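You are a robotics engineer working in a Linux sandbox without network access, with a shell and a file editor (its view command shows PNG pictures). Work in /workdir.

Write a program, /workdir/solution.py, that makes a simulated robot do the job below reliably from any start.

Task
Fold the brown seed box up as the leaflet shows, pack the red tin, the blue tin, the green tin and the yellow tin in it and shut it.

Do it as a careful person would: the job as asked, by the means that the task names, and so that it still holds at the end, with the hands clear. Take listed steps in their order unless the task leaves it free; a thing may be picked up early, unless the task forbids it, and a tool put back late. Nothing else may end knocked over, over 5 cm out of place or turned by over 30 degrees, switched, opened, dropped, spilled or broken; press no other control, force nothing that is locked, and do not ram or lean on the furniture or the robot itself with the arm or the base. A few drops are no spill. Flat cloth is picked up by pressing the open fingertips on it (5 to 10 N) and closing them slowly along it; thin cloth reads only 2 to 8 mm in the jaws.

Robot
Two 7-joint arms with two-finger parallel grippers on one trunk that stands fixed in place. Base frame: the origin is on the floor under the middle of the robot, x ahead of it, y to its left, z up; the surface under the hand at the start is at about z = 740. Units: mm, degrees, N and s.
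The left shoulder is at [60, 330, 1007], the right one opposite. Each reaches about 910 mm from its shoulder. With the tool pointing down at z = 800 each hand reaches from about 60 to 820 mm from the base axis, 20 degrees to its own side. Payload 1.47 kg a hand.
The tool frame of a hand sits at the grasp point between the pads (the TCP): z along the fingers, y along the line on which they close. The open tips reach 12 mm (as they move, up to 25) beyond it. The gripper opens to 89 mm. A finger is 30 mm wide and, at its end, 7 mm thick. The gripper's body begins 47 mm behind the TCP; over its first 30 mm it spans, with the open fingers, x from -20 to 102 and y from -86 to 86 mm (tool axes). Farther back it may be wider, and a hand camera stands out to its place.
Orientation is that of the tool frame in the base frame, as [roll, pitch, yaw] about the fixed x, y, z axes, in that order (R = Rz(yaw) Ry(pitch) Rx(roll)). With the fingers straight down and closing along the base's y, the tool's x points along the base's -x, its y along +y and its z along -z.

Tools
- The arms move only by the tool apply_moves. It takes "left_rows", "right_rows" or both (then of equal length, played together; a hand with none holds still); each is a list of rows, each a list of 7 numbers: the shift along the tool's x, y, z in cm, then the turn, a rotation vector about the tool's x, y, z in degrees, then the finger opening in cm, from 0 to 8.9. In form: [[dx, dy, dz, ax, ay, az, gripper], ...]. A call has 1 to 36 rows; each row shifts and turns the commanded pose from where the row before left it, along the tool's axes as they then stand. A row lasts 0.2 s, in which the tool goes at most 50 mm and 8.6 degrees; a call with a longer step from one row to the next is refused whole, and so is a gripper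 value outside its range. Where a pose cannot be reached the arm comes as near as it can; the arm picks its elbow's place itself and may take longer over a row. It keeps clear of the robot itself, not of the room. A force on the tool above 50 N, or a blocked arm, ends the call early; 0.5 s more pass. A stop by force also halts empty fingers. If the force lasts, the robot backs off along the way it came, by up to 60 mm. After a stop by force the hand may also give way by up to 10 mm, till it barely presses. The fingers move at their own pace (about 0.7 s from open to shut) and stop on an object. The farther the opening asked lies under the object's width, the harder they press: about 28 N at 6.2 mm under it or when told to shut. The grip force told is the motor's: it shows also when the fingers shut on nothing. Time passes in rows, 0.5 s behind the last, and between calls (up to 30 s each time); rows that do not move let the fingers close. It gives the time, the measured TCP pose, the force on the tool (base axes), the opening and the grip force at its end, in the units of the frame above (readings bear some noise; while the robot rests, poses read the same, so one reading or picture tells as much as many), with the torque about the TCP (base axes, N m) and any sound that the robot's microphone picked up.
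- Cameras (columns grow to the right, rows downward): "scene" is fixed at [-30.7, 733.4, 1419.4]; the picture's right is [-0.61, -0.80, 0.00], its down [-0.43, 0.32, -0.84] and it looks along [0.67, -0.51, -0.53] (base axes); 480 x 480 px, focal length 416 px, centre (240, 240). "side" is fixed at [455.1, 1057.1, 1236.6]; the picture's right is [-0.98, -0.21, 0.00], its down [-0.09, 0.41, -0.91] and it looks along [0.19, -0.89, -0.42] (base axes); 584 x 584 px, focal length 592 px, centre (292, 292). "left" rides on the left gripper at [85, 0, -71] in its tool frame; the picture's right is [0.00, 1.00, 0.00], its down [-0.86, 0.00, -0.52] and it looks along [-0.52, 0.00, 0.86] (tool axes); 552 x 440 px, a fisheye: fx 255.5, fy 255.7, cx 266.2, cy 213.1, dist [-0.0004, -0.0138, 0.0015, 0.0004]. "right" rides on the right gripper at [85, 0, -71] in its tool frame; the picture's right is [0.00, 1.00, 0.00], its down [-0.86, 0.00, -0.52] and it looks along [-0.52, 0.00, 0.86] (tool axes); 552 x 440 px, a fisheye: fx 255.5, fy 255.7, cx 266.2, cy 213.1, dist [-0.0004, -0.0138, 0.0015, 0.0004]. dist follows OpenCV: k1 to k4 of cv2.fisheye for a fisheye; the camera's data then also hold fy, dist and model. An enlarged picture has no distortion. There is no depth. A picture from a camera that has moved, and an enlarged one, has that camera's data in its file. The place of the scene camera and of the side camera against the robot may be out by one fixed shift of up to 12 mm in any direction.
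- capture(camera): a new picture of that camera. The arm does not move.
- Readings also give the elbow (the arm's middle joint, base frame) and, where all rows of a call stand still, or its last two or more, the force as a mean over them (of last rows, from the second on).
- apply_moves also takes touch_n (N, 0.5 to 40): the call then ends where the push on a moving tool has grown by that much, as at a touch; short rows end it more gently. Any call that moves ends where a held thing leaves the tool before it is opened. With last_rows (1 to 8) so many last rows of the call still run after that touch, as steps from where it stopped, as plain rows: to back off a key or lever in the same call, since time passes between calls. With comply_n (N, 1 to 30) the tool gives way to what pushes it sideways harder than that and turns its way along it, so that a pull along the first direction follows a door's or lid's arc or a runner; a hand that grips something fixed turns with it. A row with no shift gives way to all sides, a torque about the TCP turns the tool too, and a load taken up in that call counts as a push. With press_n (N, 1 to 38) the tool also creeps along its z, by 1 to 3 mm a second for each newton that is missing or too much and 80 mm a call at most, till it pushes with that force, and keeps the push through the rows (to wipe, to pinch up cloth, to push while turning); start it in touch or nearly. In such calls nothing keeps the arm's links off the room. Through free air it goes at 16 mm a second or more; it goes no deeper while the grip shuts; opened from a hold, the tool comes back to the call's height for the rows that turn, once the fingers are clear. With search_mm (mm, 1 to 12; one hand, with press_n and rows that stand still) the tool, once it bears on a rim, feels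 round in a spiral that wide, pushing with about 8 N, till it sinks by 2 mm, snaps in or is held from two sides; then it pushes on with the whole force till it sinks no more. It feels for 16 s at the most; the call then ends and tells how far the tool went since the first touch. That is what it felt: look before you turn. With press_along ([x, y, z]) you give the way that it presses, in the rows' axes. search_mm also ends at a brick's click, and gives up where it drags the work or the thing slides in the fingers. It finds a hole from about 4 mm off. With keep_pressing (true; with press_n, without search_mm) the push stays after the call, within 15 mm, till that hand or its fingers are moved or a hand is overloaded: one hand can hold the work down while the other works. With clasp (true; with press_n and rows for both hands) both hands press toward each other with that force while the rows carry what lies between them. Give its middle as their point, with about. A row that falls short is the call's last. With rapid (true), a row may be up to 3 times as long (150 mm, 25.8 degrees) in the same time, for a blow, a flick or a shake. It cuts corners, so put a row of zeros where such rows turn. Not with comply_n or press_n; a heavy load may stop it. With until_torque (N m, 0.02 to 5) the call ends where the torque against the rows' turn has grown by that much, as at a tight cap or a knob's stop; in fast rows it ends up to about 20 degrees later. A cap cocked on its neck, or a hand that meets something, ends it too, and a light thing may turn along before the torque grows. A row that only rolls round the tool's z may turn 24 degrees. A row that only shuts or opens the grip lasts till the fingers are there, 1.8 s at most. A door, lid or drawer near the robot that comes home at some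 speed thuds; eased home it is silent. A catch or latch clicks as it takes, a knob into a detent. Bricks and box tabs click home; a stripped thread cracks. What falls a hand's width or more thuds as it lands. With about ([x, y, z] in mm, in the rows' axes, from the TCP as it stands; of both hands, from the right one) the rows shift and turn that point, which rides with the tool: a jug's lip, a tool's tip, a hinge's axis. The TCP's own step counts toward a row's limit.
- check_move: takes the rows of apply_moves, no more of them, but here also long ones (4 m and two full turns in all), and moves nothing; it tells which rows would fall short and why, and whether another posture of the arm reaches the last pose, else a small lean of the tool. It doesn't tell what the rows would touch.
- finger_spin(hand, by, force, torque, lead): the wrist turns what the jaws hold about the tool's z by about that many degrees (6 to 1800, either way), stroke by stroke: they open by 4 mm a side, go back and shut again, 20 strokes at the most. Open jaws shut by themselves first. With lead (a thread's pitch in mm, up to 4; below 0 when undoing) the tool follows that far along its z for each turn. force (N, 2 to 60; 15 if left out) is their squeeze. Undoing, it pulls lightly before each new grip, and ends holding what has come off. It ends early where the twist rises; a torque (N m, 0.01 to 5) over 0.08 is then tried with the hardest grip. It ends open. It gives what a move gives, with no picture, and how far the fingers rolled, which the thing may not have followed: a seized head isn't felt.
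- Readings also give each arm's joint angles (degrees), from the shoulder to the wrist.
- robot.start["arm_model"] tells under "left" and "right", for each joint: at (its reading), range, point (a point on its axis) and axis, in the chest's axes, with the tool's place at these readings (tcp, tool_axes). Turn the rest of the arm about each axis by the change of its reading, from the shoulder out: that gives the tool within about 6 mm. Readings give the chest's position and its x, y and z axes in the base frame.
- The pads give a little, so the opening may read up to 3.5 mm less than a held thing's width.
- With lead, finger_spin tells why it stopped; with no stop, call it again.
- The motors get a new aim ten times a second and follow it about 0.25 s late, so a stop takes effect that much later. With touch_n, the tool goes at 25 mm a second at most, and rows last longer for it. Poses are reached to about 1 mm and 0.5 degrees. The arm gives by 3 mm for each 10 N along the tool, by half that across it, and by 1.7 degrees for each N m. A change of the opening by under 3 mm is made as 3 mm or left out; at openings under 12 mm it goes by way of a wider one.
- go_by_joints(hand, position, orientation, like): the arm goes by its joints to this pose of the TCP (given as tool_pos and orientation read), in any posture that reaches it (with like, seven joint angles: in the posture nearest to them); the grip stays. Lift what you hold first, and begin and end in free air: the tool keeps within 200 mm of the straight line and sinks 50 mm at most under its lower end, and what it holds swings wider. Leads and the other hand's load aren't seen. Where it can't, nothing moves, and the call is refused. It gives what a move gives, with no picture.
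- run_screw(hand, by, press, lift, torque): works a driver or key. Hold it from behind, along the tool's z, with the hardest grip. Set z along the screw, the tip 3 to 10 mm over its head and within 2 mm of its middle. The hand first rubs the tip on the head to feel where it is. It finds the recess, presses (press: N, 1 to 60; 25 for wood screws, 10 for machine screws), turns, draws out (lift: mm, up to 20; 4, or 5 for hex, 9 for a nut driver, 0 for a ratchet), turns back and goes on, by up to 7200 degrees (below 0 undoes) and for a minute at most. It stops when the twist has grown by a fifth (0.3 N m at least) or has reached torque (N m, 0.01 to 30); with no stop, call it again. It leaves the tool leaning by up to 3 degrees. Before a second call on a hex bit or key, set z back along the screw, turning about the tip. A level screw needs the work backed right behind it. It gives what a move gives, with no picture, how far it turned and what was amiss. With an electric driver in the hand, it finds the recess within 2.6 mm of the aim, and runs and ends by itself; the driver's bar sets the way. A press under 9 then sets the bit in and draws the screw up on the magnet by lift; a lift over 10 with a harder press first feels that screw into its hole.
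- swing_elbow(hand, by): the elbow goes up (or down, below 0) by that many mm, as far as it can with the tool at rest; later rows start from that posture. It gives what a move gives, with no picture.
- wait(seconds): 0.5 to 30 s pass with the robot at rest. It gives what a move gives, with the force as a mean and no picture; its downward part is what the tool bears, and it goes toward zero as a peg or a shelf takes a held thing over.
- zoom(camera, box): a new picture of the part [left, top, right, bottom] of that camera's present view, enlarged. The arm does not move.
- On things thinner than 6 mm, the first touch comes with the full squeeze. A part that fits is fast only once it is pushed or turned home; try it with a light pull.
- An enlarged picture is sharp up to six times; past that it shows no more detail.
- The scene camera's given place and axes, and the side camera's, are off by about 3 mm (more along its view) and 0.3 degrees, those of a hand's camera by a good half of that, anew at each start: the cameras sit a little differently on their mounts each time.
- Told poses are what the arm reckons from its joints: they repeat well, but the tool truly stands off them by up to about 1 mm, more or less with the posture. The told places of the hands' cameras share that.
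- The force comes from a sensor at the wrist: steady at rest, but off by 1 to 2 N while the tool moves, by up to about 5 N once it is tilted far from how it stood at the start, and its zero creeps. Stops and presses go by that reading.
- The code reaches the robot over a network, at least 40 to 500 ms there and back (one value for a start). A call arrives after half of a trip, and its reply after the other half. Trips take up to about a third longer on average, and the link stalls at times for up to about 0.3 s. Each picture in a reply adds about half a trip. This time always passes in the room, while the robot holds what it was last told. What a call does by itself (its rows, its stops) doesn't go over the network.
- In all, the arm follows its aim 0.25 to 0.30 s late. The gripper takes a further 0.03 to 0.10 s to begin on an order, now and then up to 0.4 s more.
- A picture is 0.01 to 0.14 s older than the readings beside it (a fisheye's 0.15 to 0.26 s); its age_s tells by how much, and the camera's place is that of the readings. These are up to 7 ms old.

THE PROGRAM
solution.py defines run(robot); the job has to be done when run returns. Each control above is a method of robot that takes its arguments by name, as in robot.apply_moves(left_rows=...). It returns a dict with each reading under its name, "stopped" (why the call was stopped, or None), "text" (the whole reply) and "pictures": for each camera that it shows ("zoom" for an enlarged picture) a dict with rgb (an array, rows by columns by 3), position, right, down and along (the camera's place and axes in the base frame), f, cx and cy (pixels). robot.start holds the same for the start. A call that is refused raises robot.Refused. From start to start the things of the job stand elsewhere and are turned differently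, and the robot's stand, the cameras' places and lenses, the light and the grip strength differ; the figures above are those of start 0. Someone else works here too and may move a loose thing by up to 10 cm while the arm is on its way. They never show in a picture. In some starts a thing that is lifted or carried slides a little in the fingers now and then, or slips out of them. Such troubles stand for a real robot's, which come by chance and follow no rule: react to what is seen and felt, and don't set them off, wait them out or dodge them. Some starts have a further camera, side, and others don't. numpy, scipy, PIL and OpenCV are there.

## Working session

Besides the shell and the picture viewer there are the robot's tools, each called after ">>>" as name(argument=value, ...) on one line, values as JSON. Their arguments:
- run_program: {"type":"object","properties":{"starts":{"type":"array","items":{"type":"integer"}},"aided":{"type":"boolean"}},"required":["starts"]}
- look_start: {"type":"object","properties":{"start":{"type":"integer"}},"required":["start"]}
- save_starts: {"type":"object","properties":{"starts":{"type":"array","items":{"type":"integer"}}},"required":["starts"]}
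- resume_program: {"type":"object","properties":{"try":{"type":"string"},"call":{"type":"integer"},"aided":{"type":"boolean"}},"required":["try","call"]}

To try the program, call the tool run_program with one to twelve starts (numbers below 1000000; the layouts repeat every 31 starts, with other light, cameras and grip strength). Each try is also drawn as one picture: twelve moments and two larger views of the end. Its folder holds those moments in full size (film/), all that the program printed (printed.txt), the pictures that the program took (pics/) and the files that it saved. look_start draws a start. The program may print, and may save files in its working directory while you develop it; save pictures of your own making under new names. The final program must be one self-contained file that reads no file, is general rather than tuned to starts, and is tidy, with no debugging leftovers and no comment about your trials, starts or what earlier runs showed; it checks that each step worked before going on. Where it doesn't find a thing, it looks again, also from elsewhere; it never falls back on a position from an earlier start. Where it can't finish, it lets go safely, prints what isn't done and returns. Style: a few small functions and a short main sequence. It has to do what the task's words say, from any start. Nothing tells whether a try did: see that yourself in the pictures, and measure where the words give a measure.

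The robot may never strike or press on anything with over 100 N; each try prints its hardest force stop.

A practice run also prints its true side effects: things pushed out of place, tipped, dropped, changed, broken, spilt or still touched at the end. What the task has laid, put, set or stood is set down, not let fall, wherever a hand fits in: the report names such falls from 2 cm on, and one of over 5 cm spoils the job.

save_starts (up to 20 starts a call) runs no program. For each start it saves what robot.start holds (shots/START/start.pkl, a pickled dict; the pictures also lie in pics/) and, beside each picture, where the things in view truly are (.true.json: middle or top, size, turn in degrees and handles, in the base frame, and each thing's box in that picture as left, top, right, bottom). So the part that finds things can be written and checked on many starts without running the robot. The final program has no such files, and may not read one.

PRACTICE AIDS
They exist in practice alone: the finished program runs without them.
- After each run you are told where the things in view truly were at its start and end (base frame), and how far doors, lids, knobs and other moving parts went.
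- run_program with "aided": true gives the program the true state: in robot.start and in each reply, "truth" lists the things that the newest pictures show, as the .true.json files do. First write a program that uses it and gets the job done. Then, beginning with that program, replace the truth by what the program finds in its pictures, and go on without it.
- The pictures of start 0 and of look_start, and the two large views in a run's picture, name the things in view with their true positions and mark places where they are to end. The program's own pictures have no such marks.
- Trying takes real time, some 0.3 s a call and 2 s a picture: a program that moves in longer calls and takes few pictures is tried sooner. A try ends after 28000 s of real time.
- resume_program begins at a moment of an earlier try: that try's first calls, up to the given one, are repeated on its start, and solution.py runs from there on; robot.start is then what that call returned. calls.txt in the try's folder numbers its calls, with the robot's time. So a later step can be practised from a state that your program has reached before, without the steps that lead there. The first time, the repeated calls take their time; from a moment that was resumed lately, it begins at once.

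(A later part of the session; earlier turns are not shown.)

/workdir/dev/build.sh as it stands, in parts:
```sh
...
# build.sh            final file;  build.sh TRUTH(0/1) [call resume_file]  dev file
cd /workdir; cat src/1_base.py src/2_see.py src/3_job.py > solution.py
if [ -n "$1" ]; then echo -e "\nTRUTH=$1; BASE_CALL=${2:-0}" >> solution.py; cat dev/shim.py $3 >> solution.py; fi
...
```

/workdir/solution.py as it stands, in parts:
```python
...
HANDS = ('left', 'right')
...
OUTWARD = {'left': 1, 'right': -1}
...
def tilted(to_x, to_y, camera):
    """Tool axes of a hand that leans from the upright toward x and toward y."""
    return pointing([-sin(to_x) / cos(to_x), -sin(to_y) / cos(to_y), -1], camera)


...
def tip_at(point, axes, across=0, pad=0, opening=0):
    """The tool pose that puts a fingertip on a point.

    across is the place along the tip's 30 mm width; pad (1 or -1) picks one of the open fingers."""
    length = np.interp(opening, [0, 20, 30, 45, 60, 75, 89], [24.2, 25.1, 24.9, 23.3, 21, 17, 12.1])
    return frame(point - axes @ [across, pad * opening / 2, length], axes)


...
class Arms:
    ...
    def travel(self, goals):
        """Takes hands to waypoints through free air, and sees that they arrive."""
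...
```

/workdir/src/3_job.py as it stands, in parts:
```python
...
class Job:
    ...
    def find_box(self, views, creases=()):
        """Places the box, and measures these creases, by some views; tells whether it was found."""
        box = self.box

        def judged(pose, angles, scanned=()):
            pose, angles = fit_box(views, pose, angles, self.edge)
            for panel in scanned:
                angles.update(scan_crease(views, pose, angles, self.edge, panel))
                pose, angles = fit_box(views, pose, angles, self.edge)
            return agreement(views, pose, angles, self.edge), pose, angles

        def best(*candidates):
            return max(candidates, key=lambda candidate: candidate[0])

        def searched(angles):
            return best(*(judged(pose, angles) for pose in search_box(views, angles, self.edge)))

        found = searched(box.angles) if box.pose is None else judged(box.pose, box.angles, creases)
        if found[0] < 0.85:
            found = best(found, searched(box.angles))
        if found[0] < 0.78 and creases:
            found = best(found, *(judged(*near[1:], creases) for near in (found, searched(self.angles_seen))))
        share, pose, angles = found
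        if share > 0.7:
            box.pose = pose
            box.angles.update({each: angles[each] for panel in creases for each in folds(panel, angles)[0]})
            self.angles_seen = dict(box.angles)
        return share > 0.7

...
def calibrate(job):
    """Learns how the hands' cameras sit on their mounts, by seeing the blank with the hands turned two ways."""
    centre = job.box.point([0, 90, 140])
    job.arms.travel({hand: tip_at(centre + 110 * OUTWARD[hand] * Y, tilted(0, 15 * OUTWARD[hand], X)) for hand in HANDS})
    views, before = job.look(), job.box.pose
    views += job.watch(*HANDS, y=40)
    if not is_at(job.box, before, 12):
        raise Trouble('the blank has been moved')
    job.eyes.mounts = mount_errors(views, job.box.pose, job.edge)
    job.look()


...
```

View /workdir/runs/068_start314/film.png

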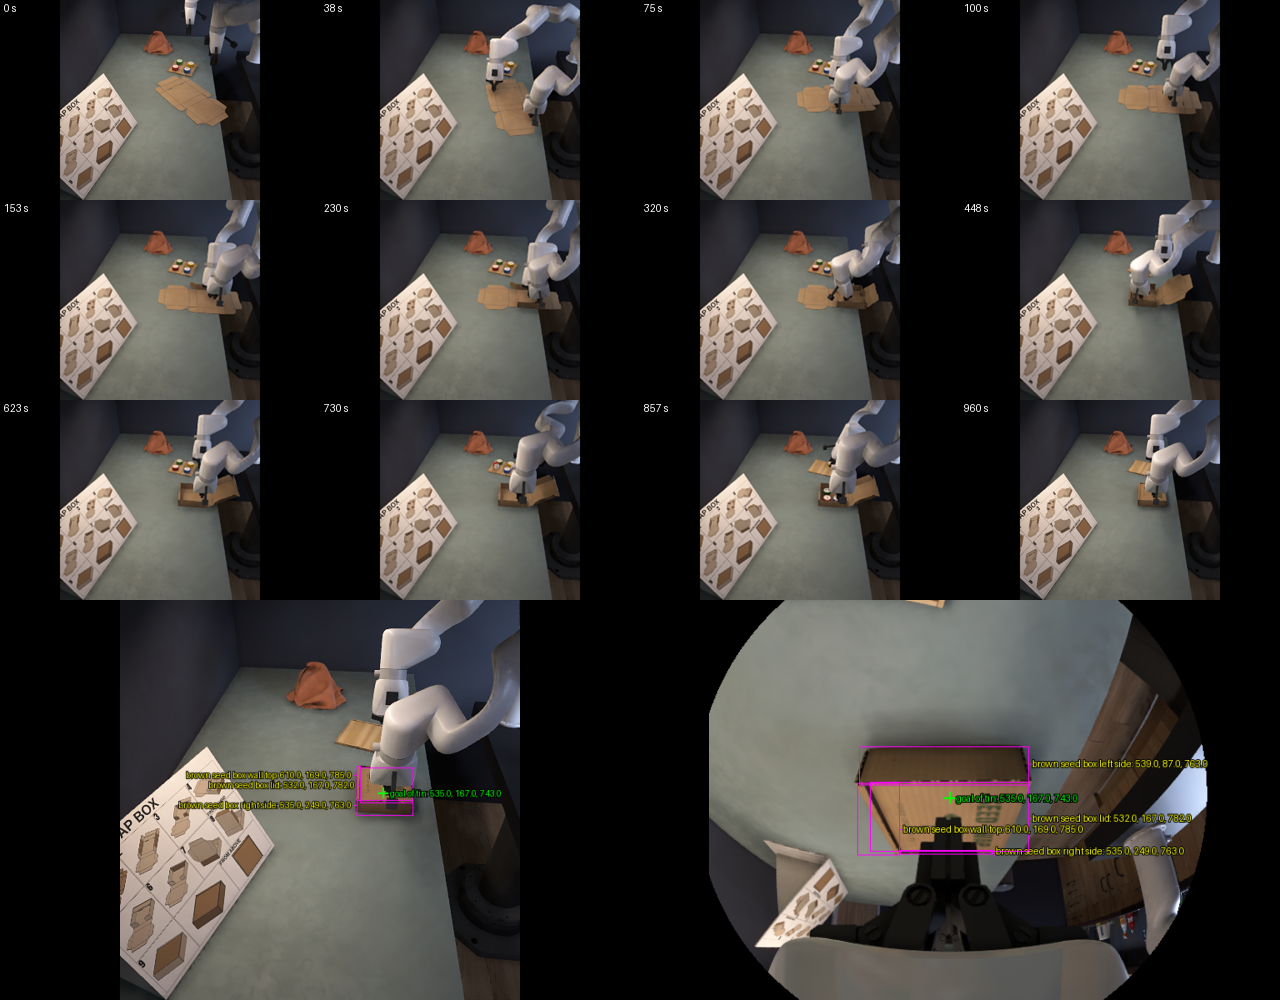

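```bash
cd /workdir && python3 - <<'E'
p='src/3_job.py'
s=open(p).read()
old="""        found = searched(box.angles) if box.pose is None else judged(box.pose, box.angles, creases)
"""
new="""        found = (-1, None, None) if box.pose is None else judged(box.pose, box.angles, creases)
"""
assert old in s
open(p,'w').write(s.replace(old,new))
E
dev/build.sh && awk 'length>120{print FILENAME": "FNR": "length}' solution.py; grep -n "open(\|np.load\|pickle\|truth\|TRUTH" solution.py; python3 -m pyflakes solution.py 2>&1 | head; cat src/1_base.py
```

```text
solution.py: 727: 121
python3.13: No module named pyflakes
"""Folds the seed box up from its flat blank, packs the four tins in it and shuts it.

Card can't be picked off a bare table, so each panel is brought over the table's front edge and
lifted from below while the other hand holds the box down. Card springs back, so every crease is
folded well past the angle at which it is to rest. Units are mm, degrees and N.
"""
import re
from contextlib import contextmanager, suppress

import cv2
import numpy as np
from scipy import ndimage
from scipy.optimize import least_squares
from scipy.spatial.transform import Rotation

TABLE = 740.0
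HANDS = ('left', 'right')
OTHER = {'left': 'right', 'right': 'left'}
OUTWARD = {'left': 1, 'right': -1}
WRIST_MIDDLE = {'left': -30, 'right': 40}
POSTURE = {'left': [0, 0, 0, 130, 0, 55, 95], 'right': [20, 15, 15, 125, 0, 50, 120]}
X, Y, Z = np.eye(3)


class Trouble(Exception):
    """A step that could not be brought about."""


# ---------------------------------------------------------------- geometry

def unit(v):
    v = np.asarray(v, float)
    return v / np.maximum(np.linalg.norm(v, axis=-1, keepdims=True), 1e-9)


def sin(degrees):
    return np.sin(np.radians(degrees))


def cos(degrees):
    return np.cos(np.radians(degrees))


def frame(position=(0, 0, 0), axes=np.eye(3)):
    T = np.eye(4)
    T[:3, :3], T[:3, 3] = axes, position
    return T


def turn(axis, degrees, about=(0, 0, 0)):
    R = cv2.Rodrigues(unit(axis) * np.radians(degrees))[0]
    return frame(about - R @ about, R)


def moved(T, points):
    return np.asarray(points, float) @ T[:3, :3].T + T[:3, 3]


def raised(T, height):
    return frame(Z * height) @ T


def wrap(degrees):
    return (degrees + 180) % 360 - 180


def bearing(v):
    return np.degrees(np.arctan2(v[1], v[0]))


def step_between(A, B):
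    """The shift and the rotation vector that lead from pose A to pose B, in A's axes."""
    D = np.linalg.inv(A) @ B
    return D[:3, 3], Rotation.from_matrix(D[:3, :3]).as_rotvec(degrees=True)


def pointing(along, camera):
    """Tool axes with the fingers along one direction and the hand's camera toward another."""
    z, y = unit(along), unit(np.cross(along, camera))
    return np.column_stack([np.cross(y, z), y, z])


def tilted(to_x, to_y, camera):
    """Tool axes of a hand that leans from the upright toward x and toward y."""
    return pointing([-sin(to_x) / cos(to_x), -sin(to_y) / cos(to_y), -1], camera)


def leaning(toward, degrees):
    """Tool axes of a hand that leans toward the side on which its camera is."""
    return pointing(-unit(toward) * sin(degrees) - Z * cos(degrees), toward)


def tip_at(point, axes, across=0, pad=0, opening=0):
    """The tool pose that puts a fingertip on a point.

    across is the place along the tip's 30 mm width; pad (1 or -1) picks one of the open fingers."""
    length = np.interp(opening, [0, 20, 30, 45, 60, 75, 89], [24.2, 25.1, 24.9, 23.3, 21, 17, 12.1])
    return frame(point - axes @ [across, pad * opening / 2, length], axes)


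def swing_and_twist(hand, T):
    """A tool's lean from straight down, and its turn from the middle of the wrist's range."""
    swing = unit(np.cross(-Z, T[:3, 2])) * np.degrees(np.arccos(np.clip(-T[2, 2], -1, 1)))
    x = Rotation.from_rotvec(-swing, degrees=True).apply(T[:3, 0])
    return np.append(swing, wrap(bearing(x) - WRIST_MIDDLE[hand]))


def wrist_path(hand, A, B):
    """Poses from A to B that turn the hand the way round that its wrist allows."""
    ends = [np.append(T[:3, 3], swing_and_twist(hand, T)) for T in (A, B)]
    return [frame(v[:3]) @ turn(v[3:6], np.linalg.norm(v[3:6])) @ turn(Z, v[6] + WRIST_MIDDLE[hand]) @ turn(X, 180)
            for v in np.linspace(*ends, 4)[1:]]


# ---------------------------------------------------------------- arms

class Arms:
    """Moves the hands through poses given in the base frame."""

    def __init__(self, robot):
        self.robot, self.now = robot, robot.start
        self.aim = {hand: self.pose(hand) for hand in HANDS}
        self.jaw = {hand: min(self.width(hand), 89) for hand in HANDS}
        self.clicks = 0

    def pose(self, hand):
        axes = Rotation.from_euler('xyz', self.now[hand + '_orientation'], degrees=True).as_matrix()
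        return frame(self.now[hand + '_tool_pos'], axes)

    def force(self, hand):
        return np.array(self.now[hand + '_wrist_force'])

    def width(self, hand):
        return self.now[hand + '_width']

    def miss(self, hand):
        return max(map(np.linalg.norm, step_between(self.aim[hand], self.pose(hand))))

    def wait(self, seconds):
        self.now = self.robot.wait(seconds=seconds)

    def stages(self, paths, step):
        """The (pose, opening) of each hand after each of the rows that lead through the waypoints."""
        starts = {hand: (self.aim[hand], self.jaw[hand]) for hand in HANDS}
        for goals in zip(*paths.values()):
            ends = {**starts, **{hand: goal if isinstance(goal, tuple) else (goal, starts[hand][1])
                                 for hand, goal in zip(paths, goals)}}
            legs = {hand: step_between(starts[hand][0], ends[hand][0]) for hand in HANDS}
            count = 1 + int(max(max(np.linalg.norm(s) / step, np.linalg.norm(r) / 8.4) for s, r in legs.values()))
            for share in np.arange(1, count + 1) / count:
                yield {hand: (starts[hand][0] @ frame(share * s) @ turn(r, share * np.linalg.norm(r)), ends[hand][1])
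                       for hand, (s, r) in legs.items()}
            starts = ends

    def row_to(self, hand, T, opening):
        shift, rotation = step_between(self.aim[hand], T)
        self.aim[hand], self.jaw[hand] = T, opening
        return [*(shift / 10).tolist(), *rotation.tolist(), float(opening) / 10]

    def move(self, paths, step=12, carrying=False, slack=10, **options):
        """Runs hands through lists of waypoints, each a pose or (pose, opening), by step mm a row.

        A hand without a path keeps its aim, and so its push. An arm may fall short by slack mm. Card
        that is only being folded or guided may leave the fingers; a thing that is being carried may not."""
        stages = list(self.stages(paths, step))
        for first in range(0, len(stages), 36):
            part = stages[first:first + 36]
            rows = {hand + '_rows': [self.row_to(hand, *stage[hand]) for stage in part] for hand in HANDS}
            self.now = self.robot.apply_moves(**rows, **options)
            self.clicks += self.now['text'].partition('heard:')[2].count('click')
            why = self.now['stopped']
            if why:
                rest = stages[first - 1 + int((re.findall(r'in row (\d+)', why) or [len(part)])[0]):]
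                for hand in HANDS:
                    self.aim[hand], self.jaw[hand] = self.pose(hand), rest[0][hand][1]
                if 'left the tool' in why and not carrying:
                    self.move({hand: [stage[hand] for stage in rest] for hand in HANDS}, step, **options)
                elif 'as was asked' not in why:
                    raise Trouble(why)
                return
            if any(f'{hand} hand out of reach' in self.now['text'] and self.miss(hand) > slack for hand in HANDS):
                self.aim = {hand: self.pose(hand) for hand in HANDS}
                raise Trouble('a hand falls short of its path')

    def travel(self, goals):
        """Takes hands to waypoints through free air, and sees that they arrive."""
        for _ in range(3):
            paths = {}
            for hand, goal in goals.items():
                T, opening = goal if isinstance(goal, tuple) else (goal, 0)
                paths[hand] = [(P, opening) for P in wrist_path(hand, self.aim[hand], T)]
            self.move(paths, step=45, slack=np.inf)
            misses = {hand: self.miss(hand) for hand in goals}
            self.aim.update({hand: self.pose(hand) for hand in goals if misses[hand] > 2})
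            if max(misses.values()) <= 2:
                return
        if max(misses.values()) > 25:
            raise Trouble('a hand cannot get to where it is needed')

    def descend(self, hand, T, opening=0, height=70):
        """Travels to a height over a pose and feels its way down to it."""
        self.travel({hand: (raised(T, height), opening)})
        self.move({hand: [T]}, step=5, touch_n=8)
        if self.now['stopped']:
            raise Trouble('something is in the way of the hand')

    def shift(self, hand, by, step=12, **options):
        self.move({hand: [frame(by) @ self.aim[hand]] * 2}, step, **options)

    def grip(self, hand, opening):
        self.move({hand: [(self.aim[hand], opening)] * 4})
        return self.width(hand)

    def press(self, hand, force, unloaded):
        """Makes a hand that is in touch push straight down with this force."""
        for wanted in (0.7 * force, force, force, force):
            excess = self.force(hand) - unloaded - Z * wanted
            self.shift(hand, np.clip(0.21 * excess, -5, 5), step=3)
        if (self.force(hand) - unloaded)[2] < force / 2:
            raise Trouble('the hand finds nothing to press on')

    def rearrange(self, hand, T):
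        """Goes to a pose by the joints, into a posture far from the joints' limits."""
        angles = Rotation.from_matrix(T[:3, :3]).as_euler('xyz', degrees=True)
        self.now = self.robot.go_by_joints(hand=hand, position=T[:3, 3].tolist(), orientation=angles.tolist(),
                                           like=POSTURE[hand])
        self.aim = {each: self.pose(each) for each in HANDS}
```

```bash
cd /workdir && cat src/2_see.py
```

```text
# ---------------------------------------------------------------- the box

def whole(right_half):
    return right_half + [(-x, y) for x, y in reversed(right_half)]


# Box axes: from the middle of the base, x to the right and y toward the lid. Each panel has its
# parent and its flat outline, anticlockwise from one end of its crease to the other.
PANELS = {
    'base': (None, whole([(81.5, -76.5), (81.5, 76.5)])),
    'front wall': ('base', whole([(-81.5, -76.5), (-81.5, -119.5)])),
    'wall top': ('front wall', whole([(-77, -119.5), (-77, -126.5)])),
    'inner wall': ('wall top', whole([(-77, -126.5), (-74.7, -165.7), (-62, -165.7), (-60, -168.7),
                                      (-28, -168.7), (-26, -165.7)])),
    'back wall': ('base', whole([(80.3, 76.5), (80.3, 119.6)])),
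    'lid': ('back wall', whole([(76.3, 119.6), (76.3, 262.6)])),
    'lid flap': ('lid', whole([(71, 262.6), (60, 297.3)])),
}
FLANKS = {
    'side': ('base', [(81.5, -73.2), (122.2, -73.2), (122.2, 73.2), (81.5, 73.2)]),
    'front ear': ('side', [(83.3, -73.2), (83.3, -127.5), (110.7, -127.5), (120.5, -108), (120.5, -73.2)]),
    'back ear': ('side', [(121, 73.2), (121, 103), (111, 122), (83.3, 122), (83.3, 73.2)]),
    'lid wing': ('lid', [(77, 125.5), (89, 131), (103, 151), (110.3, 166), (110.3, 243), (77, 256)]),
}


def flank(sign, part):
    return ('right ' if sign > 0 else 'left ') + part if part in FLANKS else part


PANELS.update({flank(sign, part): (flank(sign, parent), [(sign * x, y) for x, y in outline[::sign]])
               for part, (parent, outline) in FLANKS.items() for sign in (1, -1)})
FRONT = ['front wall', 'wall top', 'inner wall']
LOCKED = dict(zip(FRONT, (90, 82, 97)))
HALF_CARD = 1.5
BALANCE = np.array([0, 60, 0])


def placed(pose):
    """The frame of a box that lies on the table at (x, y, yaw)."""
    return frame([pose[0], pose[1], TABLE]) @ turn(Z, pose[2])


def corners(panel):
    return np.array([(x, y, HALF_CARD) for x, y in PANELS[panel][1]])


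def panel_frames(pose, angles):
    """The frame of each panel; the angle of the base is how far the tray is tipped onto its back wall."""
    frames = {'base': placed(pose) @ turn(-X, angles['base'], corners('back wall')[0])}
    for panel, (parent, _) in list(PANELS.items())[1:]:
        first, last = corners(panel)[[0, -1]]
        frames[panel] = frames[parent] @ turn(first - last, angles[panel], first)
    return np.array(list(frames.values()))


def borders(spacing=5):
    """Points along the flat panels' borders, with the outward normal and the panel's number for each."""
    samples = [(point, unit(np.cross(b - a, Z)), number) for number, panel in enumerate(PANELS)
               for a, b in zip(corners(panel), np.roll(corners(panel), -1, axis=0))
               for point in np.linspace(a, b, 2 + int(np.linalg.norm(b - a) / spacing))[1:-1]]
    return [np.array(column) for column in zip(*samples)]


def blank_map():
    """The number of the panel at each square millimetre of the flat blank, or -1."""
    numbers = np.full((640, 640), -1, np.int16)
    for number, panel in enumerate(PANELS):
        cv2.fillPoly(numbers, [np.round(corners(panel)[:, 1::-1] + 320).astype(np.int32)], number)
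    return numbers


BORDER, BORDER_NORMAL, BORDER_PANEL = borders()
BLANK = blank_map()


def border_points(frames, out=0, up=0):
    """The border points of the folded box, moved outward in their panel's plane and up from it."""
    T = frames[BORDER_PANEL]
    return np.einsum('nij,nj->ni', T[:, :3, :3], BORDER + out * BORDER_NORMAL + up * Z) + T[:, :3, 3]


def panel_in_sight(frames, eye, points):
    """The number of the first panel on the ray from the eye through each point, or -1."""
    depths = []
    for number, T in enumerate(np.linalg.inv(frames)):
        origin, rays = moved(T, eye), (points - eye) @ T[:3, :3].T
        depth = (HALF_CARD - origin[2]) / (rays[:, 2] + 1e-9)
        x, y, _ = np.clip(origin + depth[:, None] * rays + 320.5, 0, 639).astype(int).T
        depths.append(np.where((BLANK[x, y] == number) & (depth > 0), depth, np.inf))
    return np.where(np.isfinite(np.min(depths, axis=0)), np.argmin(depths, axis=0), -1)


class Box:
    """Where the box was last seen, and how far each crease is folded."""

    def __init__(self):
        self.pose, self.angles = None, dict.fromkeys(PANELS, 0.0)

    def point(self, point):
        return moved(placed(self.pose), point)

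    def tip(self, point, axes, across=0, pad=0, opening=0):
        """The waypoint for a fingertip on a point, all given in the box's axes."""
        return placed(self.pose) @ tip_at(point, axes, across, pad, opening), opening

    def side_of(self, hand):
        return int(np.sign(OUTWARD[hand] * sin(self.pose[2])))


# ---------------------------------------------------------------- seeing

CELL = 4.0
GROUND = np.dstack(np.meshgrid(np.arange(200, 1000, CELL), np.arange(-500, 760, CELL), TABLE, indexing='ij'))


def project(picture, points):
    """Columns and rows at which points appear in a picture."""
    x, y, z = ((points - picture['position']) @ picture[axis] for axis in ('right', 'down', 'along'))
    if picture.get('model') == 'fisheye':
        r = np.hypot(x, y) + 1e-9
        angle = np.arctan2(r, z)
        scale = angle * np.polyval([*picture['dist'][::-1], 1], angle ** 2) / r
    else:
        scale = 1 / np.maximum(z, 1)
    return np.stack([picture['cx'] + picture['f'] * x * scale,
                     picture['cy'] + picture.get('fy', picture['f']) * y * scale], -1) - 0.5


def sample(image, pixels):
    """An image's values at a grid of pixel places; NaN outside of it."""
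    pixels = pixels.astype(np.float32)
    return cv2.remap(image, pixels[..., 0], pixels[..., 1], cv2.INTER_LINEAR, borderValue=(np.nan,) * 3)


def shades(rgb):
    """Brightness, warmth and greenness on a log scale, so that light and colour cast are mere offsets."""
    red, green, blue = np.moveaxis(np.log(cv2.GaussianBlur(rgb.astype(np.float32), (0, 0), 0.7) + 6), -1, 0)
    return np.stack([green, red - blue, 2 * green - red - blue], -1)


class Eyes:
    """Takes pictures, with their colours told against the table top's."""

    def __init__(self, robot):
        self.robot, self.table, self.mounts = robot, {}, {}
        for camera, picture in robot.start['pictures'].items():
            seen = sample(shades(picture['rgb']), project(picture, GROUND[60:180, 25:300])).reshape(-1, 3)
            seen = seen[seen[:, 0] > np.nanmedian(seen[:, 0]) - 0.5]
            counts, bins = np.histogram(seen[:, 1], np.arange(-0.6, 1, 0.02))
            warmth = bins[np.argmax(ndimage.gaussian_filter1d(counts * 1.0, 2))]
            self.table[camera] = np.median(seen[abs(seen[:, 1] - warmth) < 0.1], axis=0)

    def view(self, camera, picture=None):
        picture = picture or self.robot.capture(camera=camera)['pictures'][camera]
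        view = {**picture, 'camera': camera, 'shades': shades(picture['rgb']) - self.table[camera]}
        return remounted(view, self.mounts.get(camera, np.zeros(6)))


def is_table(seen):
    return (abs(seen[..., 0] + 0.15) < 0.6) & (abs(seen[..., 1]) < 0.17) & (abs(seen[..., 2]) < 0.09)


def bare_table(views):
    """The cells of GROUND in which some view shows the table top."""
    return np.any([is_table(cv2.blur(sample(view['shades'], project(view, GROUND)), (3, 1))) for view in views], axis=0)


def table_edge(views):
    """The x of the table's front edge."""
    share = np.max([bare_table([view])[:, 60:260].mean(axis=1) for view in views], axis=0)
    rise = np.convolve(share, [1] * 5 + [-1] * 5, 'same')
    return GROUND[np.argmax(rise[:100]), 0, 0] - CELL / 2


def free_room(views, box, edge):
    """For each cell of GROUND, the distance to the nearest thing on the table other than the box."""
    under_box = panel_in_sight(panel_frames(box.pose, box.angles), box.point(1e5 * Z), GROUND.reshape(-1, 3)) >= 0
    free = ndimage.binary_dilation(under_box.reshape(GROUND.shape[:2]), iterations=2)
    free |= bare_table(views) | (GROUND[..., 0] < edge + 10)
    return CELL * ndimage.distance_transform_edt(~ndimage.binary_opening(~free, iterations=3))


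def before_table(view, points, edge):
    """Whether points appear in front of the table top rather than the floor."""
    eye = view['position']
    return eye[0] + (points[..., 0] - eye[0]) * (eye[2] - TABLE) / np.maximum(eye[2] - points[..., 2], 1) > edge + 4


class Contour:
    """The edges of the box that a view should show, and what it does show across each of them."""

    OFFSETS = np.arange(-16, 16.1, 0.5)

    def __init__(self, view, frames, edge, offsets=OFFSETS):
        eye, normals = view['position'], frames[:, :3, 2]
        inner, outer = border_points(frames, -2), border_points(frames, 2)
        facing = np.sign(((eye - inner) * normals[BORDER_PANEL]).sum(axis=1))
        self.face = (-HALF_CARD * facing * np.sign(((eye - inner) * (outer - inner)).sum(axis=1)))[:, None]
        beyond = panel_in_sight(frames, eye, outer)
        bend = (normals[beyond] * normals[BORDER_PANEL]).sum(axis=1)
        self.shown = (panel_in_sight(frames, eye, inner) == BORDER_PANEL) & ((beyond < 0) | (abs(bend) < 0.9))
        self.outermost = (beyond < 0)[self.shown]
        self.on_table = self.outermost & before_table(view, outer, edge)[self.shown]
        along = project(view, inner + np.cross(normals[BORDER_PANEL], outer - inner)) - project(view, inner)
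        self.across = (facing[:, None] * unit(along)[:, ::-1] * [-1, 1])[self.shown]
        lines = self.pixels(view, frames)[:, None] + offsets[:, None] * self.across[:, None]
        inside, outside = (sample(view['shades'], lines + k * self.across[:, None]) for k in (-1.5, 1.5))
        step, card = inside - outside, np.clip(inside[..., 1] / 0.2, 0, 1)
        against_table = np.tanh(step[..., 1] / 0.35) * (outside[..., 0] > -1.2)
        against_other = (0.7 * np.tanh((abs(step[..., 0]) + 1.5 * np.maximum(0, step[..., 1])) / 0.35)
                         * (self.outermost[:, None] | (outside[..., 1] > 0.15)))
        self.match = np.nan_to_num(card * np.maximum(0, np.where(self.on_table[:, None], against_table, against_other)))

    def pixels(self, view, frames):
        return project(view, border_points(frames, up=self.face)[self.shown])

    def misses(self, reach):
        """How many pixels outward each edge is really seen, within about this reach, and how surely."""
        near = self.match * np.exp(-(self.OFFSETS / reach) ** 2 / 2)
        weights = self.match ** 4 * (abs(self.OFFSETS - self.OFFSETS[near.argmax(axis=1), None]) <= 3)
        return weights @ self.OFFSETS / (weights.sum(axis=1) + 1e-9), near.max(axis=1)


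def remounted(view, error):
    """A view whose camera is shifted and turned a little on its mount."""
    axes = np.column_stack([view['right'], view['down'], view['along']])
    right, down, along = (axes @ cv2.Rodrigues(np.radians(error[3:]))[0]).T
    return {**view, 'position': view['position'] + axes @ error[:3], 'right': right, 'down': down, 'along': along}


def fit(model, spreads, edge, reaches=(12, 8, 5, 3, 2, 1.5, 1.5)):
    """The changes, each of about its spread, for which model(changes) = (frames, views) matches the pictures."""
    changes = np.zeros(len(spreads))
    for reach in reaches:
        frames, views = model(changes)
        nudged = [model(changes + 0.01 * nudge) for nudge in np.eye(len(changes))]
        slopes, misses = [np.diag(1 / np.array(spreads))], [-changes / spreads]
        for i, view in enumerate(views):
            contour = Contour(view, frames, edge)
            miss, sure = contour.misses(reach)
            shifts = np.array([contour.pixels(v[i], f) for f, v in nudged]) - contour.pixels(view, frames)
            slopes.append((100 * (shifts * contour.across).sum(axis=-1) * sure).T)
            misses.append(miss * sure)
        changes += np.linalg.lstsq(np.vstack(slopes), np.concatenate(misses), rcond=None)[0]
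    return changes


def fit_box(views, pose, angles, edge):
    """The pose and the angles near the given ones that match the views."""
    loose = [panel for panel in angles if angles[panel]]

    def state(changes):
        return pose + changes[:3], {**angles, **{p: angles[p] + c for p, c in zip(loose, changes[3:])}}

    return state(fit(lambda changes: (panel_frames(*state(changes)), views), [30, 30, 15] + [1] * len(loose), edge))


def agreement(views, pose, angles, edge):
    """The share of the box's outline that has card just inside it and table just outside it."""
    frames, right, wrong = panel_frames(pose, angles), 0, 0
    for view in views:
        contour = Contour(view, frames, edge, np.zeros(1))
        open_beyond = panel_in_sight(frames, view['position'], border_points(frames, 9))[contour.shown] < 0
        pairs = contour.pixels(view, frames)[:, None] + [[-4], [4]] * contour.across[:, None]
        inside, outside = sample(view['shades'], pairs)[contour.on_table & open_beyond].swapaxes(0, 1)
        right += ((inside[:, 1] > 0.2) & is_table(outside)).sum()
        wrong += (is_table(inside) | ((inside[:, 1] > 0.25) & (outside[:, 1] > 0.25))).sum()
    return right / (right + wrong + 3)


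def lid_at(back_wall, lid):
    """The angles of the lid's panels; the wings stand square once they are between the sides."""
    wings = 90 if back_wall + lid > 135 else 61
    return {'back wall': back_wall, 'lid': lid, 'left lid wing': wings, 'right lid wing': wings}


def folds(panel, angles):
    """The angles at which a panel may rest, with those of the panels that spring back along with it."""
    if panel == 'front wall':
        sprung = {'wall top': min(angles['wall top'], 43), 'inner wall': min(angles['inner wall'], 60)}
        return [LOCKED] + [{panel: angle, **sprung} for angle in range(-26, 60, 2)]
    if panel == 'lid':
        return ([lid_at(90, lid) for lid in range(46, 96, 2)]
                + [lid_at(back_wall, lid) for back_wall in range(21, 64, 3) for lid in range(0, 50, 3)])
    return [{panel: angle} for angle in range(-50 if 'ear' in panel else 0, 111, 2)]


def scan_crease(views, pose, angles, edge, panel):
    """The fold of a panel at which its edges best match the views; the present one unless another is clearly better."""
    def match(fold):
        frames = panel_frames(pose, {**angles, **fold})
        contours = [Contour(view, frames, edge, np.array([-1, 0, 1])) for view in views]
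        # The tray's rim looks like the edges of a shut lid, so for the lid only the box's outline counts.
        seen = sum((c.match.max(axis=1) - 0.35)[c.outermost | (panel != 'lid')].sum() for c in contours)
        return seen + 4 * all(abs(fold[each] - angles[each]) < 8 for each in fold)

    return max(folds(panel, angles), key=match)


def search_box(views, angles, edge):
    """The likeliest poses of the box anywhere on the table, one for each quarter turn."""
    points = border_points(panel_frames((0, 0, 0), angles), -4)[::7] - TABLE * Z
    levels = np.round(points[:, 2], -1)

    def card_at(height):
        seen = [(sample(view['shades'], project(view, GROUND + height * Z)), view) for view in views]
        return sum(before_table(view, GROUND + height * Z, edge) * ((s[..., 1] > 0.2) - np.float32(2) * is_table(s))
                   for s, view in seen)

    def best_at(yaw):
        cells = np.round(moved(turn(Z, yaw), points)[:, :2] / CELL).astype(int)
        score = sum(np.roll(maps[level], -cell, (0, 1)) for cell, level in zip(cells, levels))
        return score.max(), *GROUND[np.unravel_index(np.argmax(score), score.shape)][:2], yaw

    maps = {level: card_at(level) for level in set(levels)}
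    return [np.array(max(best_at(yaw) for yaw in range(first, first + 90, 4))[1:]) for first in range(-180, 180, 90)]


def mount_errors(views, pose, edge):
    """How each hand's camera sits on its mount, from views of the flat blank with the hands turned two ways."""
    flat = dict.fromkeys(PANELS, 0.0)

    def errors(changes):
        return dict(zip(HANDS, changes[3:].reshape(2, 6)))

    def model(changes):
        return panel_frames(pose + changes[:3], flat), [remounted(v, errors(changes)[v['camera']]) for v in views]

    return errors(fit(model, [30, 30, 15] + 2 * ([2] * 3 + [0.2] * 3), edge))


def ring(inner, outer):
    r = np.hypot(*np.mgrid[-outer:outer + 1, -outer:outer + 1])
    inside = (r >= inner) & (r <= outer)
    return inside / inside.sum()


# The tint of each tin's paint, as warmth and greenness.
PAINTS = {'red': (0.84, -0.71), 'blue': (-0.59, -0.27), 'green': (0.16, 0.8), 'yellow': (0.94, 0.58)}
AROUND = np.array([(cos(a), sin(a), 0) for a in range(0, 360, 15)])


def at_tin_height(view, middle, reach):
    """A millimetre grid round a place, level with the tins' tops, and what a view shows there."""
    span = np.arange(-reach, reach + 1.0)
    grid = np.dstack(np.meshgrid(middle[0] + span, middle[1] + span, TABLE + 30, indexing='ij'))
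    return grid, np.nan_to_num(sample(view['shades'], project(view, grid)))


def find_tins(view, middle, reach):
    """The middles of the upright tins' white labels within reach of a place, by the tins' colours."""
    grid, seen = at_tin_height(view, middle, reach)
    palest = np.exp(seen[..., 0] - np.maximum(0, (seen[..., 2] + abs(seen[..., 1])) / 2))
    label, rim = (cv2.filter2D(palest, -1, ring(*radii)) for radii in ((12, 19), (20, 25)))
    contrast = (label - rim) / (label + 0.3)
    peaks = (contrast == ndimage.maximum_filter(contrast, 35)) & (contrast > 0.3)
    tints = cv2.filter2D(seen, -1, ring(20, 23) - np.pad(ring(0, 16), 7))[peaks][:, 1:]
    likeness = contrast[peaks] * np.minimum(np.linalg.norm(tints, axis=1), 0.4)
    return {max(PAINTS, key=lambda colour: unit(PAINTS[colour]) @ tints[i]): grid[peaks][i]
            for i in np.argsort(likeness) if likeness[i] > 0.065}


def is_paint(tint, colour):
    return tint @ unit(PAINTS[colour]) > max(0.6 * np.linalg.norm(PAINTS[colour]), cos(15) * np.linalg.norm(tint))


def paint_patch(view, colour, middle, reach):
    """The grid points behind which a view shows a patch of this paint as large as a tin, or None."""
    grid, seen = at_tin_height(view, middle, reach)
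    depth, tint = seen[..., 1:] @ unit(PAINTS[colour]), np.linalg.norm(seen[..., 1:], axis=-1)
    painted = (depth > np.maximum(0.28, cos(22) * tint)) & (seen[..., 0] + 2 * depth > -0.1)
    numbers = ndimage.label(ndimage.binary_dilation(painted, iterations=2))[0] * painted
    patches = [numbers == number for number, part in enumerate(ndimage.find_objects(numbers), 1)
               if 35 < max(numbers[part].shape) < 80 and min(numbers[part].shape) > 12]
    return max((grid[patch] for patch in patches if is_paint(np.median(seen[patch], axis=0)[1:], colour)),
               key=len, default=None)


def fit_tin(sights):
    """The middle of a tin in any attitude and its axis toward the label, from pairs of eye and paint patch."""
    rims = np.vstack([24 * AROUND + height * Z for height in (-12.5, 12.5)])

    def pose(values):
        return frame(values[:3]) @ turn(Z, values[3]) @ turn(Y, values[4])

    def on_grid(eye, points):
        return eye + (points - eye) * (eye[2] - TABLE - 30) / (eye[2] - points[..., 2:])

    def misses(values):
        points = moved(pose(values), rims)
        return np.ravel([(on_grid(eye, points) @ AROUND.T).max(axis=0) - (patch @ AROUND.T).max(axis=0)
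                         for eye, patch in sights])

    def unpainted(axis):
        return sum(max(0, unit(eye - middle) @ axis - 0.1)
                   * (np.linalg.norm(patch - on_grid(eye, middle + 12.5 * axis), axis=1).min() - 1.5)
                   for eye, patch in sights)

    fits = [least_squares(misses, [*sights[0][1].mean(axis=0), azimuth, tilt], loss='soft_l1')
            for azimuth in range(0, 360, 60) for tilt in (20, 70)]
    axis, middle = pose(min(fits, key=lambda found: found.cost).x)[:3, 2:].T
    return middle, max((axis, -axis), key=unpainted)
```

```bash
cd /workdir && sed -n 727p solution.py && python3 - <<'E'
p='src/3_job.py'
s=open(p).read()
old="""    job.arms.travel({hand: tip_at(centre + 110 * OUTWARD[hand] * Y, tilted(0, 15 * OUTWARD[hand], X)) for hand in HANDS})
"""
new="""    job.arms.travel({hand: tip_at(centre + 110 * out * Y, tilted(0, 15 * out, X)) for hand, out in OUTWARD.items()})
"""
assert old in s
open(p,'w').write(s.replace(old,new))
E
dev/build.sh && awk 'length>120{print FILENAME": "FNR": "length}' solution.py; tail -5 solution.py; cp -r src dev/src_069; cp solution.py dev/solution_069.py
```

```text
    job.arms.travel({hand: tip_at(centre + 110 * OUTWARD[hand] * Y, tilted(0, 15 * OUTWARD[hand], X)) for hand in HANDS})
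def run(robot):
    job, to_do = Job(robot), list(STEPS)
    while to_do and attempt(job, STEPS[to_do[0]]):
        to_do.pop(0)
    print('Not done: ' + '; '.join(to_do) if to_do else 'The box is folded, packed and shut.')
```

>>> run_program(starts=[1023,1027,1028,1030,1032,1034,1037,1038,1039,1041,1050,1052])

```text
start 1023: the program ran to its end; ended at 795 s after 379 calls; force stops 0; side effects: none; picture: runs/069_start1023/film.png
truly, at the start (base frame, mm): brown seed box middle [535.0, 35.0, 741.0], turned -112.0 degrees; tin middle [561.0, -307.0, 758.0], turned 15.0 degrees; brown seed box inside top [537.0, 35.0, 743.0], turned -112.0 degrees; tin middle [636.0, -268.0, 758.0], turned 24.0 degrees; tin middle [522.0, -232.0, 758.0], turned 33.0 degrees; tin middle [597.0, -193.0, 758.0], turned 42.0 degrees; brown seed box inner wall middle [398.0, 90.0, 741.0], turned to 0.0 degrees (shut 90.0, open 0.0); brown seed box wall top middle [420.0, 81.0, 741.0], turned to -0.0 degrees (shut 90.0, open 0.0); brown seed box front wall middle [444.0, 72.0, 741.0], turned to -0.0 degrees (shut 90.0, open 0.0); tin board middle [579.0, -250.0, 745.0], turned 27.0 degrees; brown seed box right front ear middle [404.0, -24.0, 741.0], turned to -0.0 degrees (shut 90.0, open 0.0); brown seed box left front ear middle [479.0, 168.0, 741.0], turned to -0.0 degrees (shut 90.0, open 0.0); brown seed box right side middle [497.0, -61.0, 741.0], turned to 0.0 degrees (shut 90.0, open 0.0); brown seed box left side middle [573.0, 131.0, 741.0], turned to 0.0 degrees (shut 90.0, open 0.0); brown seed box back wall middle [626.0, -1.0, 741.0], turned to -0.0 degrees (shut 90.0, open 0.0); brown seed box right back ear middle [588.0, -96.0, 741.0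], turned to 0.0 degrees (shut 90.0, open 0.0)
truly, at the end (base frame, mm): brown seed box middle [540.0, 170.0, 741.0], turned 90.0 degrees; tin middle [570.0, 205.0, 755.0], turned 15.0 degrees; brown seed box inside top [538.0, 170.0, 743.0], turned 90.0 degrees; tin middle [513.0, 205.0, 755.0], turned 25.0 degrees; tin middle [571.0, 136.0, 755.0], turned 33.0 degrees; tin middle [514.0, 136.0, 755.0], turned 43.0 degrees; brown seed box left lid wing middle [538.0, 92.0, 766.0], turned to 87.8 degrees (shut 90.0, open 0.0); brown seed box right lid wing middle [537.0, 247.0, 766.0], turned to 87.6 degrees (shut 90.0, open 0.0); brown seed box left side middle [541.0, 89.0, 763.0], turned to 91.5 degrees (shut 90.0, open 0.0); brown seed box right side middle [539.0, 251.0, 763.0], turned to 90.7 degrees (shut 90.0, open 0.0); brown seed box left back ear middle [469.0, 112.0, 762.0], turned to 94.6 degrees (shut 90.0, open 0.0); brown seed box right back ear middle [467.0, 226.0, 763.0], turned to 90.4 degrees (shut 90.0, open 0.0); brown seed box right front ear middle [613.0, 224.0, 763.0], turned to 89.6 degrees (shut 90.0, open 0.0); brown seed box left front ear middle [614.0, 116.0, 762.0], turned to 89.6 degrees (shut 90.0, open 0.0); brown seed box lid middle [536.0, 170.0, 782.0], turned to 91.2 degrees (shut 90.0, open 0.0); brown seed box wall top middle [614.0, 170.0, 785.0], turned to 81.5 degrees (shut 90.0, open 0.0)
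truly, parts that move: brown seed box inner wall turns from 90 (shut) to 0 (open) degrees: 0 at the start, 0 to 109.4 on the way, 97.4 at the end; brown seed box wall top turns from 90 (shut) to 0 (open) degrees: -0 at the start, -0 to 81.5 on the way, 81.5 at the end; brown seed box front wall turns from 90 (shut) to 0 (open) degrees: -0 at the start, -1 to 90.6 on the way, 89.4 at the end; brown seed box right front ear turns from 90 (shut) to 0 (open) degrees: -0 at the start, -73.3 to 153.7 on the way, 89.6 at the end; brown seed box left front ear turns from 90 (shut) to 0 (open) degrees: -0 at the start, -74.3 to 154.2 on the way, 89.6 at the end; brown seed box right side turns from 90 (shut) to 0 (open) degrees: 0 at the start, 0 to 158.9 on the way, 90.7 at the end; brown seed box left side turns from 90 (shut) to 0 (open) degrees: 0 at the start, 0 to 159.3 on the way, 91.5 at the end; brown seed box back wall turns from 90 (shut) to 0 (open) degrees: -0 at the start, -0.2 to 90.6 on the way, 90.6 at the end
The box is folded, packed and shut.

start 1027: the program ran to its end; ended at 983 s after 427 calls; force stops 0; side effects: none; picture: runs/069_start1027/film.png
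truly, at the start (base frame, mm): brown seed box middle [585.0, 126.0, 741.0], turned 42.0 degrees; tin middle [645.0, -122.0, 758.0], turned 150.0 degrees; brown seed box inside top [584.0, 127.0, 743.0], turned 42.0 degrees; tin middle [565.0, -97.0, 758.0], turned 159.0 degrees; tin middle [620.0, -202.0, 758.0], turned 168.0 degrees; tin middle [540.0, -177.0, 758.0], turned 177.0 degrees; brown seed box back wall middle [520.0, 199.0, 741.0], turned to -0.0 degrees (shut 90.0, open 0.0); brown seed box lid middle [458.0, 268.0, 741.0], turned to -0.0 degrees (shut 90.0, open 0.0); brown seed box left back ear middle [444.0, 130.0, 741.0], turned to 0.0 degrees (shut 90.0, open 0.0); brown seed box left lid wing middle [386.0, 208.0, 741.0], turned to 0.0 degrees (shut 90.0, open 0.0); brown seed box right back ear middle [597.0, 267.0, 741.0], turned to 0.0 degrees (shut 90.0, open 0.0); brown seed box right lid wing middle [526.0, 333.0, 741.0], turned to 0.0 degrees (shut 90.0, open 0.0); brown seed box left side middle [508.0, 57.0, 741.0], turned to 0.0 degrees (shut 90.0, open 0.0); brown seed box lid flap middle [399.0, 335.0, 741.0], turned to 0.0 degrees (shut 90.0, open 0.0); brown seed box right side middle [662.0, 195.0, 741.0], turned to 0.0 degrees (shut 90.0, open 0.0); brown seed box front wall middle [651.0, 52.0, 741.0], turned to -0.0 degrees (shut 90.0, open 0.0)
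truly, at the end (base frame, mm): brown seed box middle [537.0, 171.0, 741.0], turned 90.0 degrees; tin middle [566.0, 205.0, 755.0], turned 152.0 degrees; brown seed box inside top [536.0, 171.0, 743.0], turned 90.0 degrees; tin middle [509.0, 205.0, 755.0], turned 85.0 degrees; tin middle [567.0, 138.0, 755.0], turned 170.0 degrees; tin middle [509.0, 137.0, 755.0], turned 178.0 degrees; brown seed box right lid wing middle [535.0, 249.0, 766.0], turned to 87.6 degrees (shut 90.0, open 0.0); brown seed box left lid wing middle [536.0, 94.0, 766.0], turned to 87.8 degrees (shut 90.0, open 0.0); brown seed box right side middle [537.0, 252.0, 763.0], turned to 90.8 degrees (shut 90.0, open 0.0); brown seed box left side middle [538.0, 90.0, 763.0], turned to 91.5 degrees (shut 90.0, open 0.0); brown seed box left back ear middle [467.0, 114.0, 762.0], turned to 96.5 degrees (shut 90.0, open 0.0); brown seed box right back ear middle [465.0, 228.0, 763.0], turned to 92.2 degrees (shut 90.0, open 0.0); brown seed box right front ear middle [610.0, 226.0, 763.0], turned to 89.6 degrees (shut 90.0, open 0.0); brown seed box left front ear middle [611.0, 118.0, 762.0], turned to 89.6 degrees (shut 90.0, open 0.0); brown seed box lid middle [533.0, 171.0, 783.0], turned to 91.0 degrees (shut 90.0, open 0.0); brown seed box wall top middle [611.0, 172.0, 785.0], turned to 81.2 degrees (shut 90.0, open 0.0)
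truly, parts that move: brown seed box back wall turns from 90 (shut) to 0 (open) degrees: -0 at the start, -0 to 90.7 on the way, 90.7 at the end; brown seed box lid turns from 90 (shut) to 0 (open) degrees: -0 at the start, -0.1 to 91 on the way, 91 at the end; brown seed box left back ear turns from 90 (shut) to 0 (open) degrees: 0 at the start, -74.5 to 167.3 on the way, 96.5 at the end; brown seed box left lid wing turns from 90 (shut) to 0 (open) degrees: 0 at the start, 0 to 118.3 on the way, 87.8 at the end; brown seed box right back ear turns from 90 (shut) to 0 (open) degrees: 0 at the start, -71.6 to 159.1 on the way, 92.2 at the end; brown seed box right lid wing turns from 90 (shut) to 0 (open) degrees: 0 at the start, 0 to 119.7 on the way, 87.6 at the end; brown seed box left side turns from 90 (shut) to 0 (open) degrees: 0 at the start, 0 to 159.3 on the way, 91.5 at the end; brown seed box lid flap turns from 90 (shut) to 0 (open) degrees: 0 at the start, 0 to 145.8 on the way, 89.5 at the end
Trouble: the fingers miss the blue tin
The box is folded, packed and shut.

start 1028: the program ran to its end; ended at 838 s after 403 calls; force stops 0; side effects: none; picture: runs/069_start1028/film.png
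truly, at the start (base frame, mm): brown seed box middle [570.0, 182.0, 741.0], turned -119.0 degrees; tin middle [673.0, -154.0, 758.0], turned 118.0 degrees; brown seed box inside top [572.0, 181.0, 743.0], turned -119.0 degrees; tin middle [619.0, -90.0, 758.0], turned 127.0 degrees; tin middle [609.0, -209.0, 758.0], turned 136.0 degrees; tin middle [555.0, -144.0, 758.0], turned 145.0 degrees; brown seed box right front ear middle [433.0, 141.0, 741.0], turned to -0.0 degrees (shut 90.0, open 0.0); brown seed box front wall middle [484.0, 230.0, 741.0], turned to -0.0 degrees (shut 90.0, open 0.0); brown seed box wall top middle [463.0, 242.0, 741.0], turned to -0.0 degrees (shut 90.0, open 0.0); brown seed box inner wall middle [441.0, 254.0, 741.0], turned to 0.0 degrees (shut 90.0, open 0.0); brown seed box right side middle [520.0, 92.0, 741.0], turned to 0.0 degrees (shut 90.0, open 0.0); brown seed box left front ear middle [533.0, 321.0, 741.0], turned to -0.0 degrees (shut 90.0, open 0.0); brown seed box right back ear middle [606.0, 45.0, 741.0], turned to 0.0 degrees (shut 90.0, open 0.0); brown seed box left side middle [620.0, 272.0, 741.0], turned to 0.0 degrees (shut 90.0, open 0.0); brown seed box back wall middle [656.0, 134.0, 741.0], turned to -0.0 degrees (shut 90.0, open 0.0); tin board middle [614.0, -149.0, 745.0], turned 130.0 degrees
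truly, at the end (base frame, mm): brown seed box middle [534.0, 168.0, 741.0], turned 90.0 degrees; tin middle [560.0, 204.0, 755.0], turned 73.0 degrees; brown seed box inside top [532.0, 168.0, 743.0], turned 90.0 degrees; tin middle [505.0, 203.0, 755.0], turned 127.0 degrees; tin middle [562.0, 134.0, 755.0], turned 136.0 degrees; tin middle [505.0, 134.0, 755.0], turned 145.0 degrees; brown seed box left lid wing middle [532.0, 90.0, 765.0], turned to 87.8 degrees (shut 90.0, open 0.0); brown seed box left side middle [534.0, 87.0, 763.0], turned to 91.5 degrees (shut 90.0, open 0.0); brown seed box right lid wing middle [532.0, 246.0, 765.0], turned to 87.7 degrees (shut 90.0, open 0.0); brown seed box right side middle [534.0, 249.0, 763.0], turned to 90.9 degrees (shut 90.0, open 0.0); brown seed box left back ear middle [464.0, 111.0, 762.0], turned to 96.8 degrees (shut 90.0, open 0.0); brown seed box right back ear middle [462.0, 225.0, 763.0], turned to 91.9 degrees (shut 90.0, open 0.0); brown seed box left front ear middle [607.0, 114.0, 762.0], turned to 89.6 degrees (shut 90.0, open 0.0); brown seed box right front ear middle [608.0, 222.0, 763.0], turned to 89.6 degrees (shut 90.0, open 0.0); brown seed box lid middle [530.0, 168.0, 782.0], turned to 91.6 degrees (shut 90.0, open 0.0); brown seed box wall top middle [608.0, 168.0, 785.0], turned to 82.6 degrees (shut 90.0, open 0.0)
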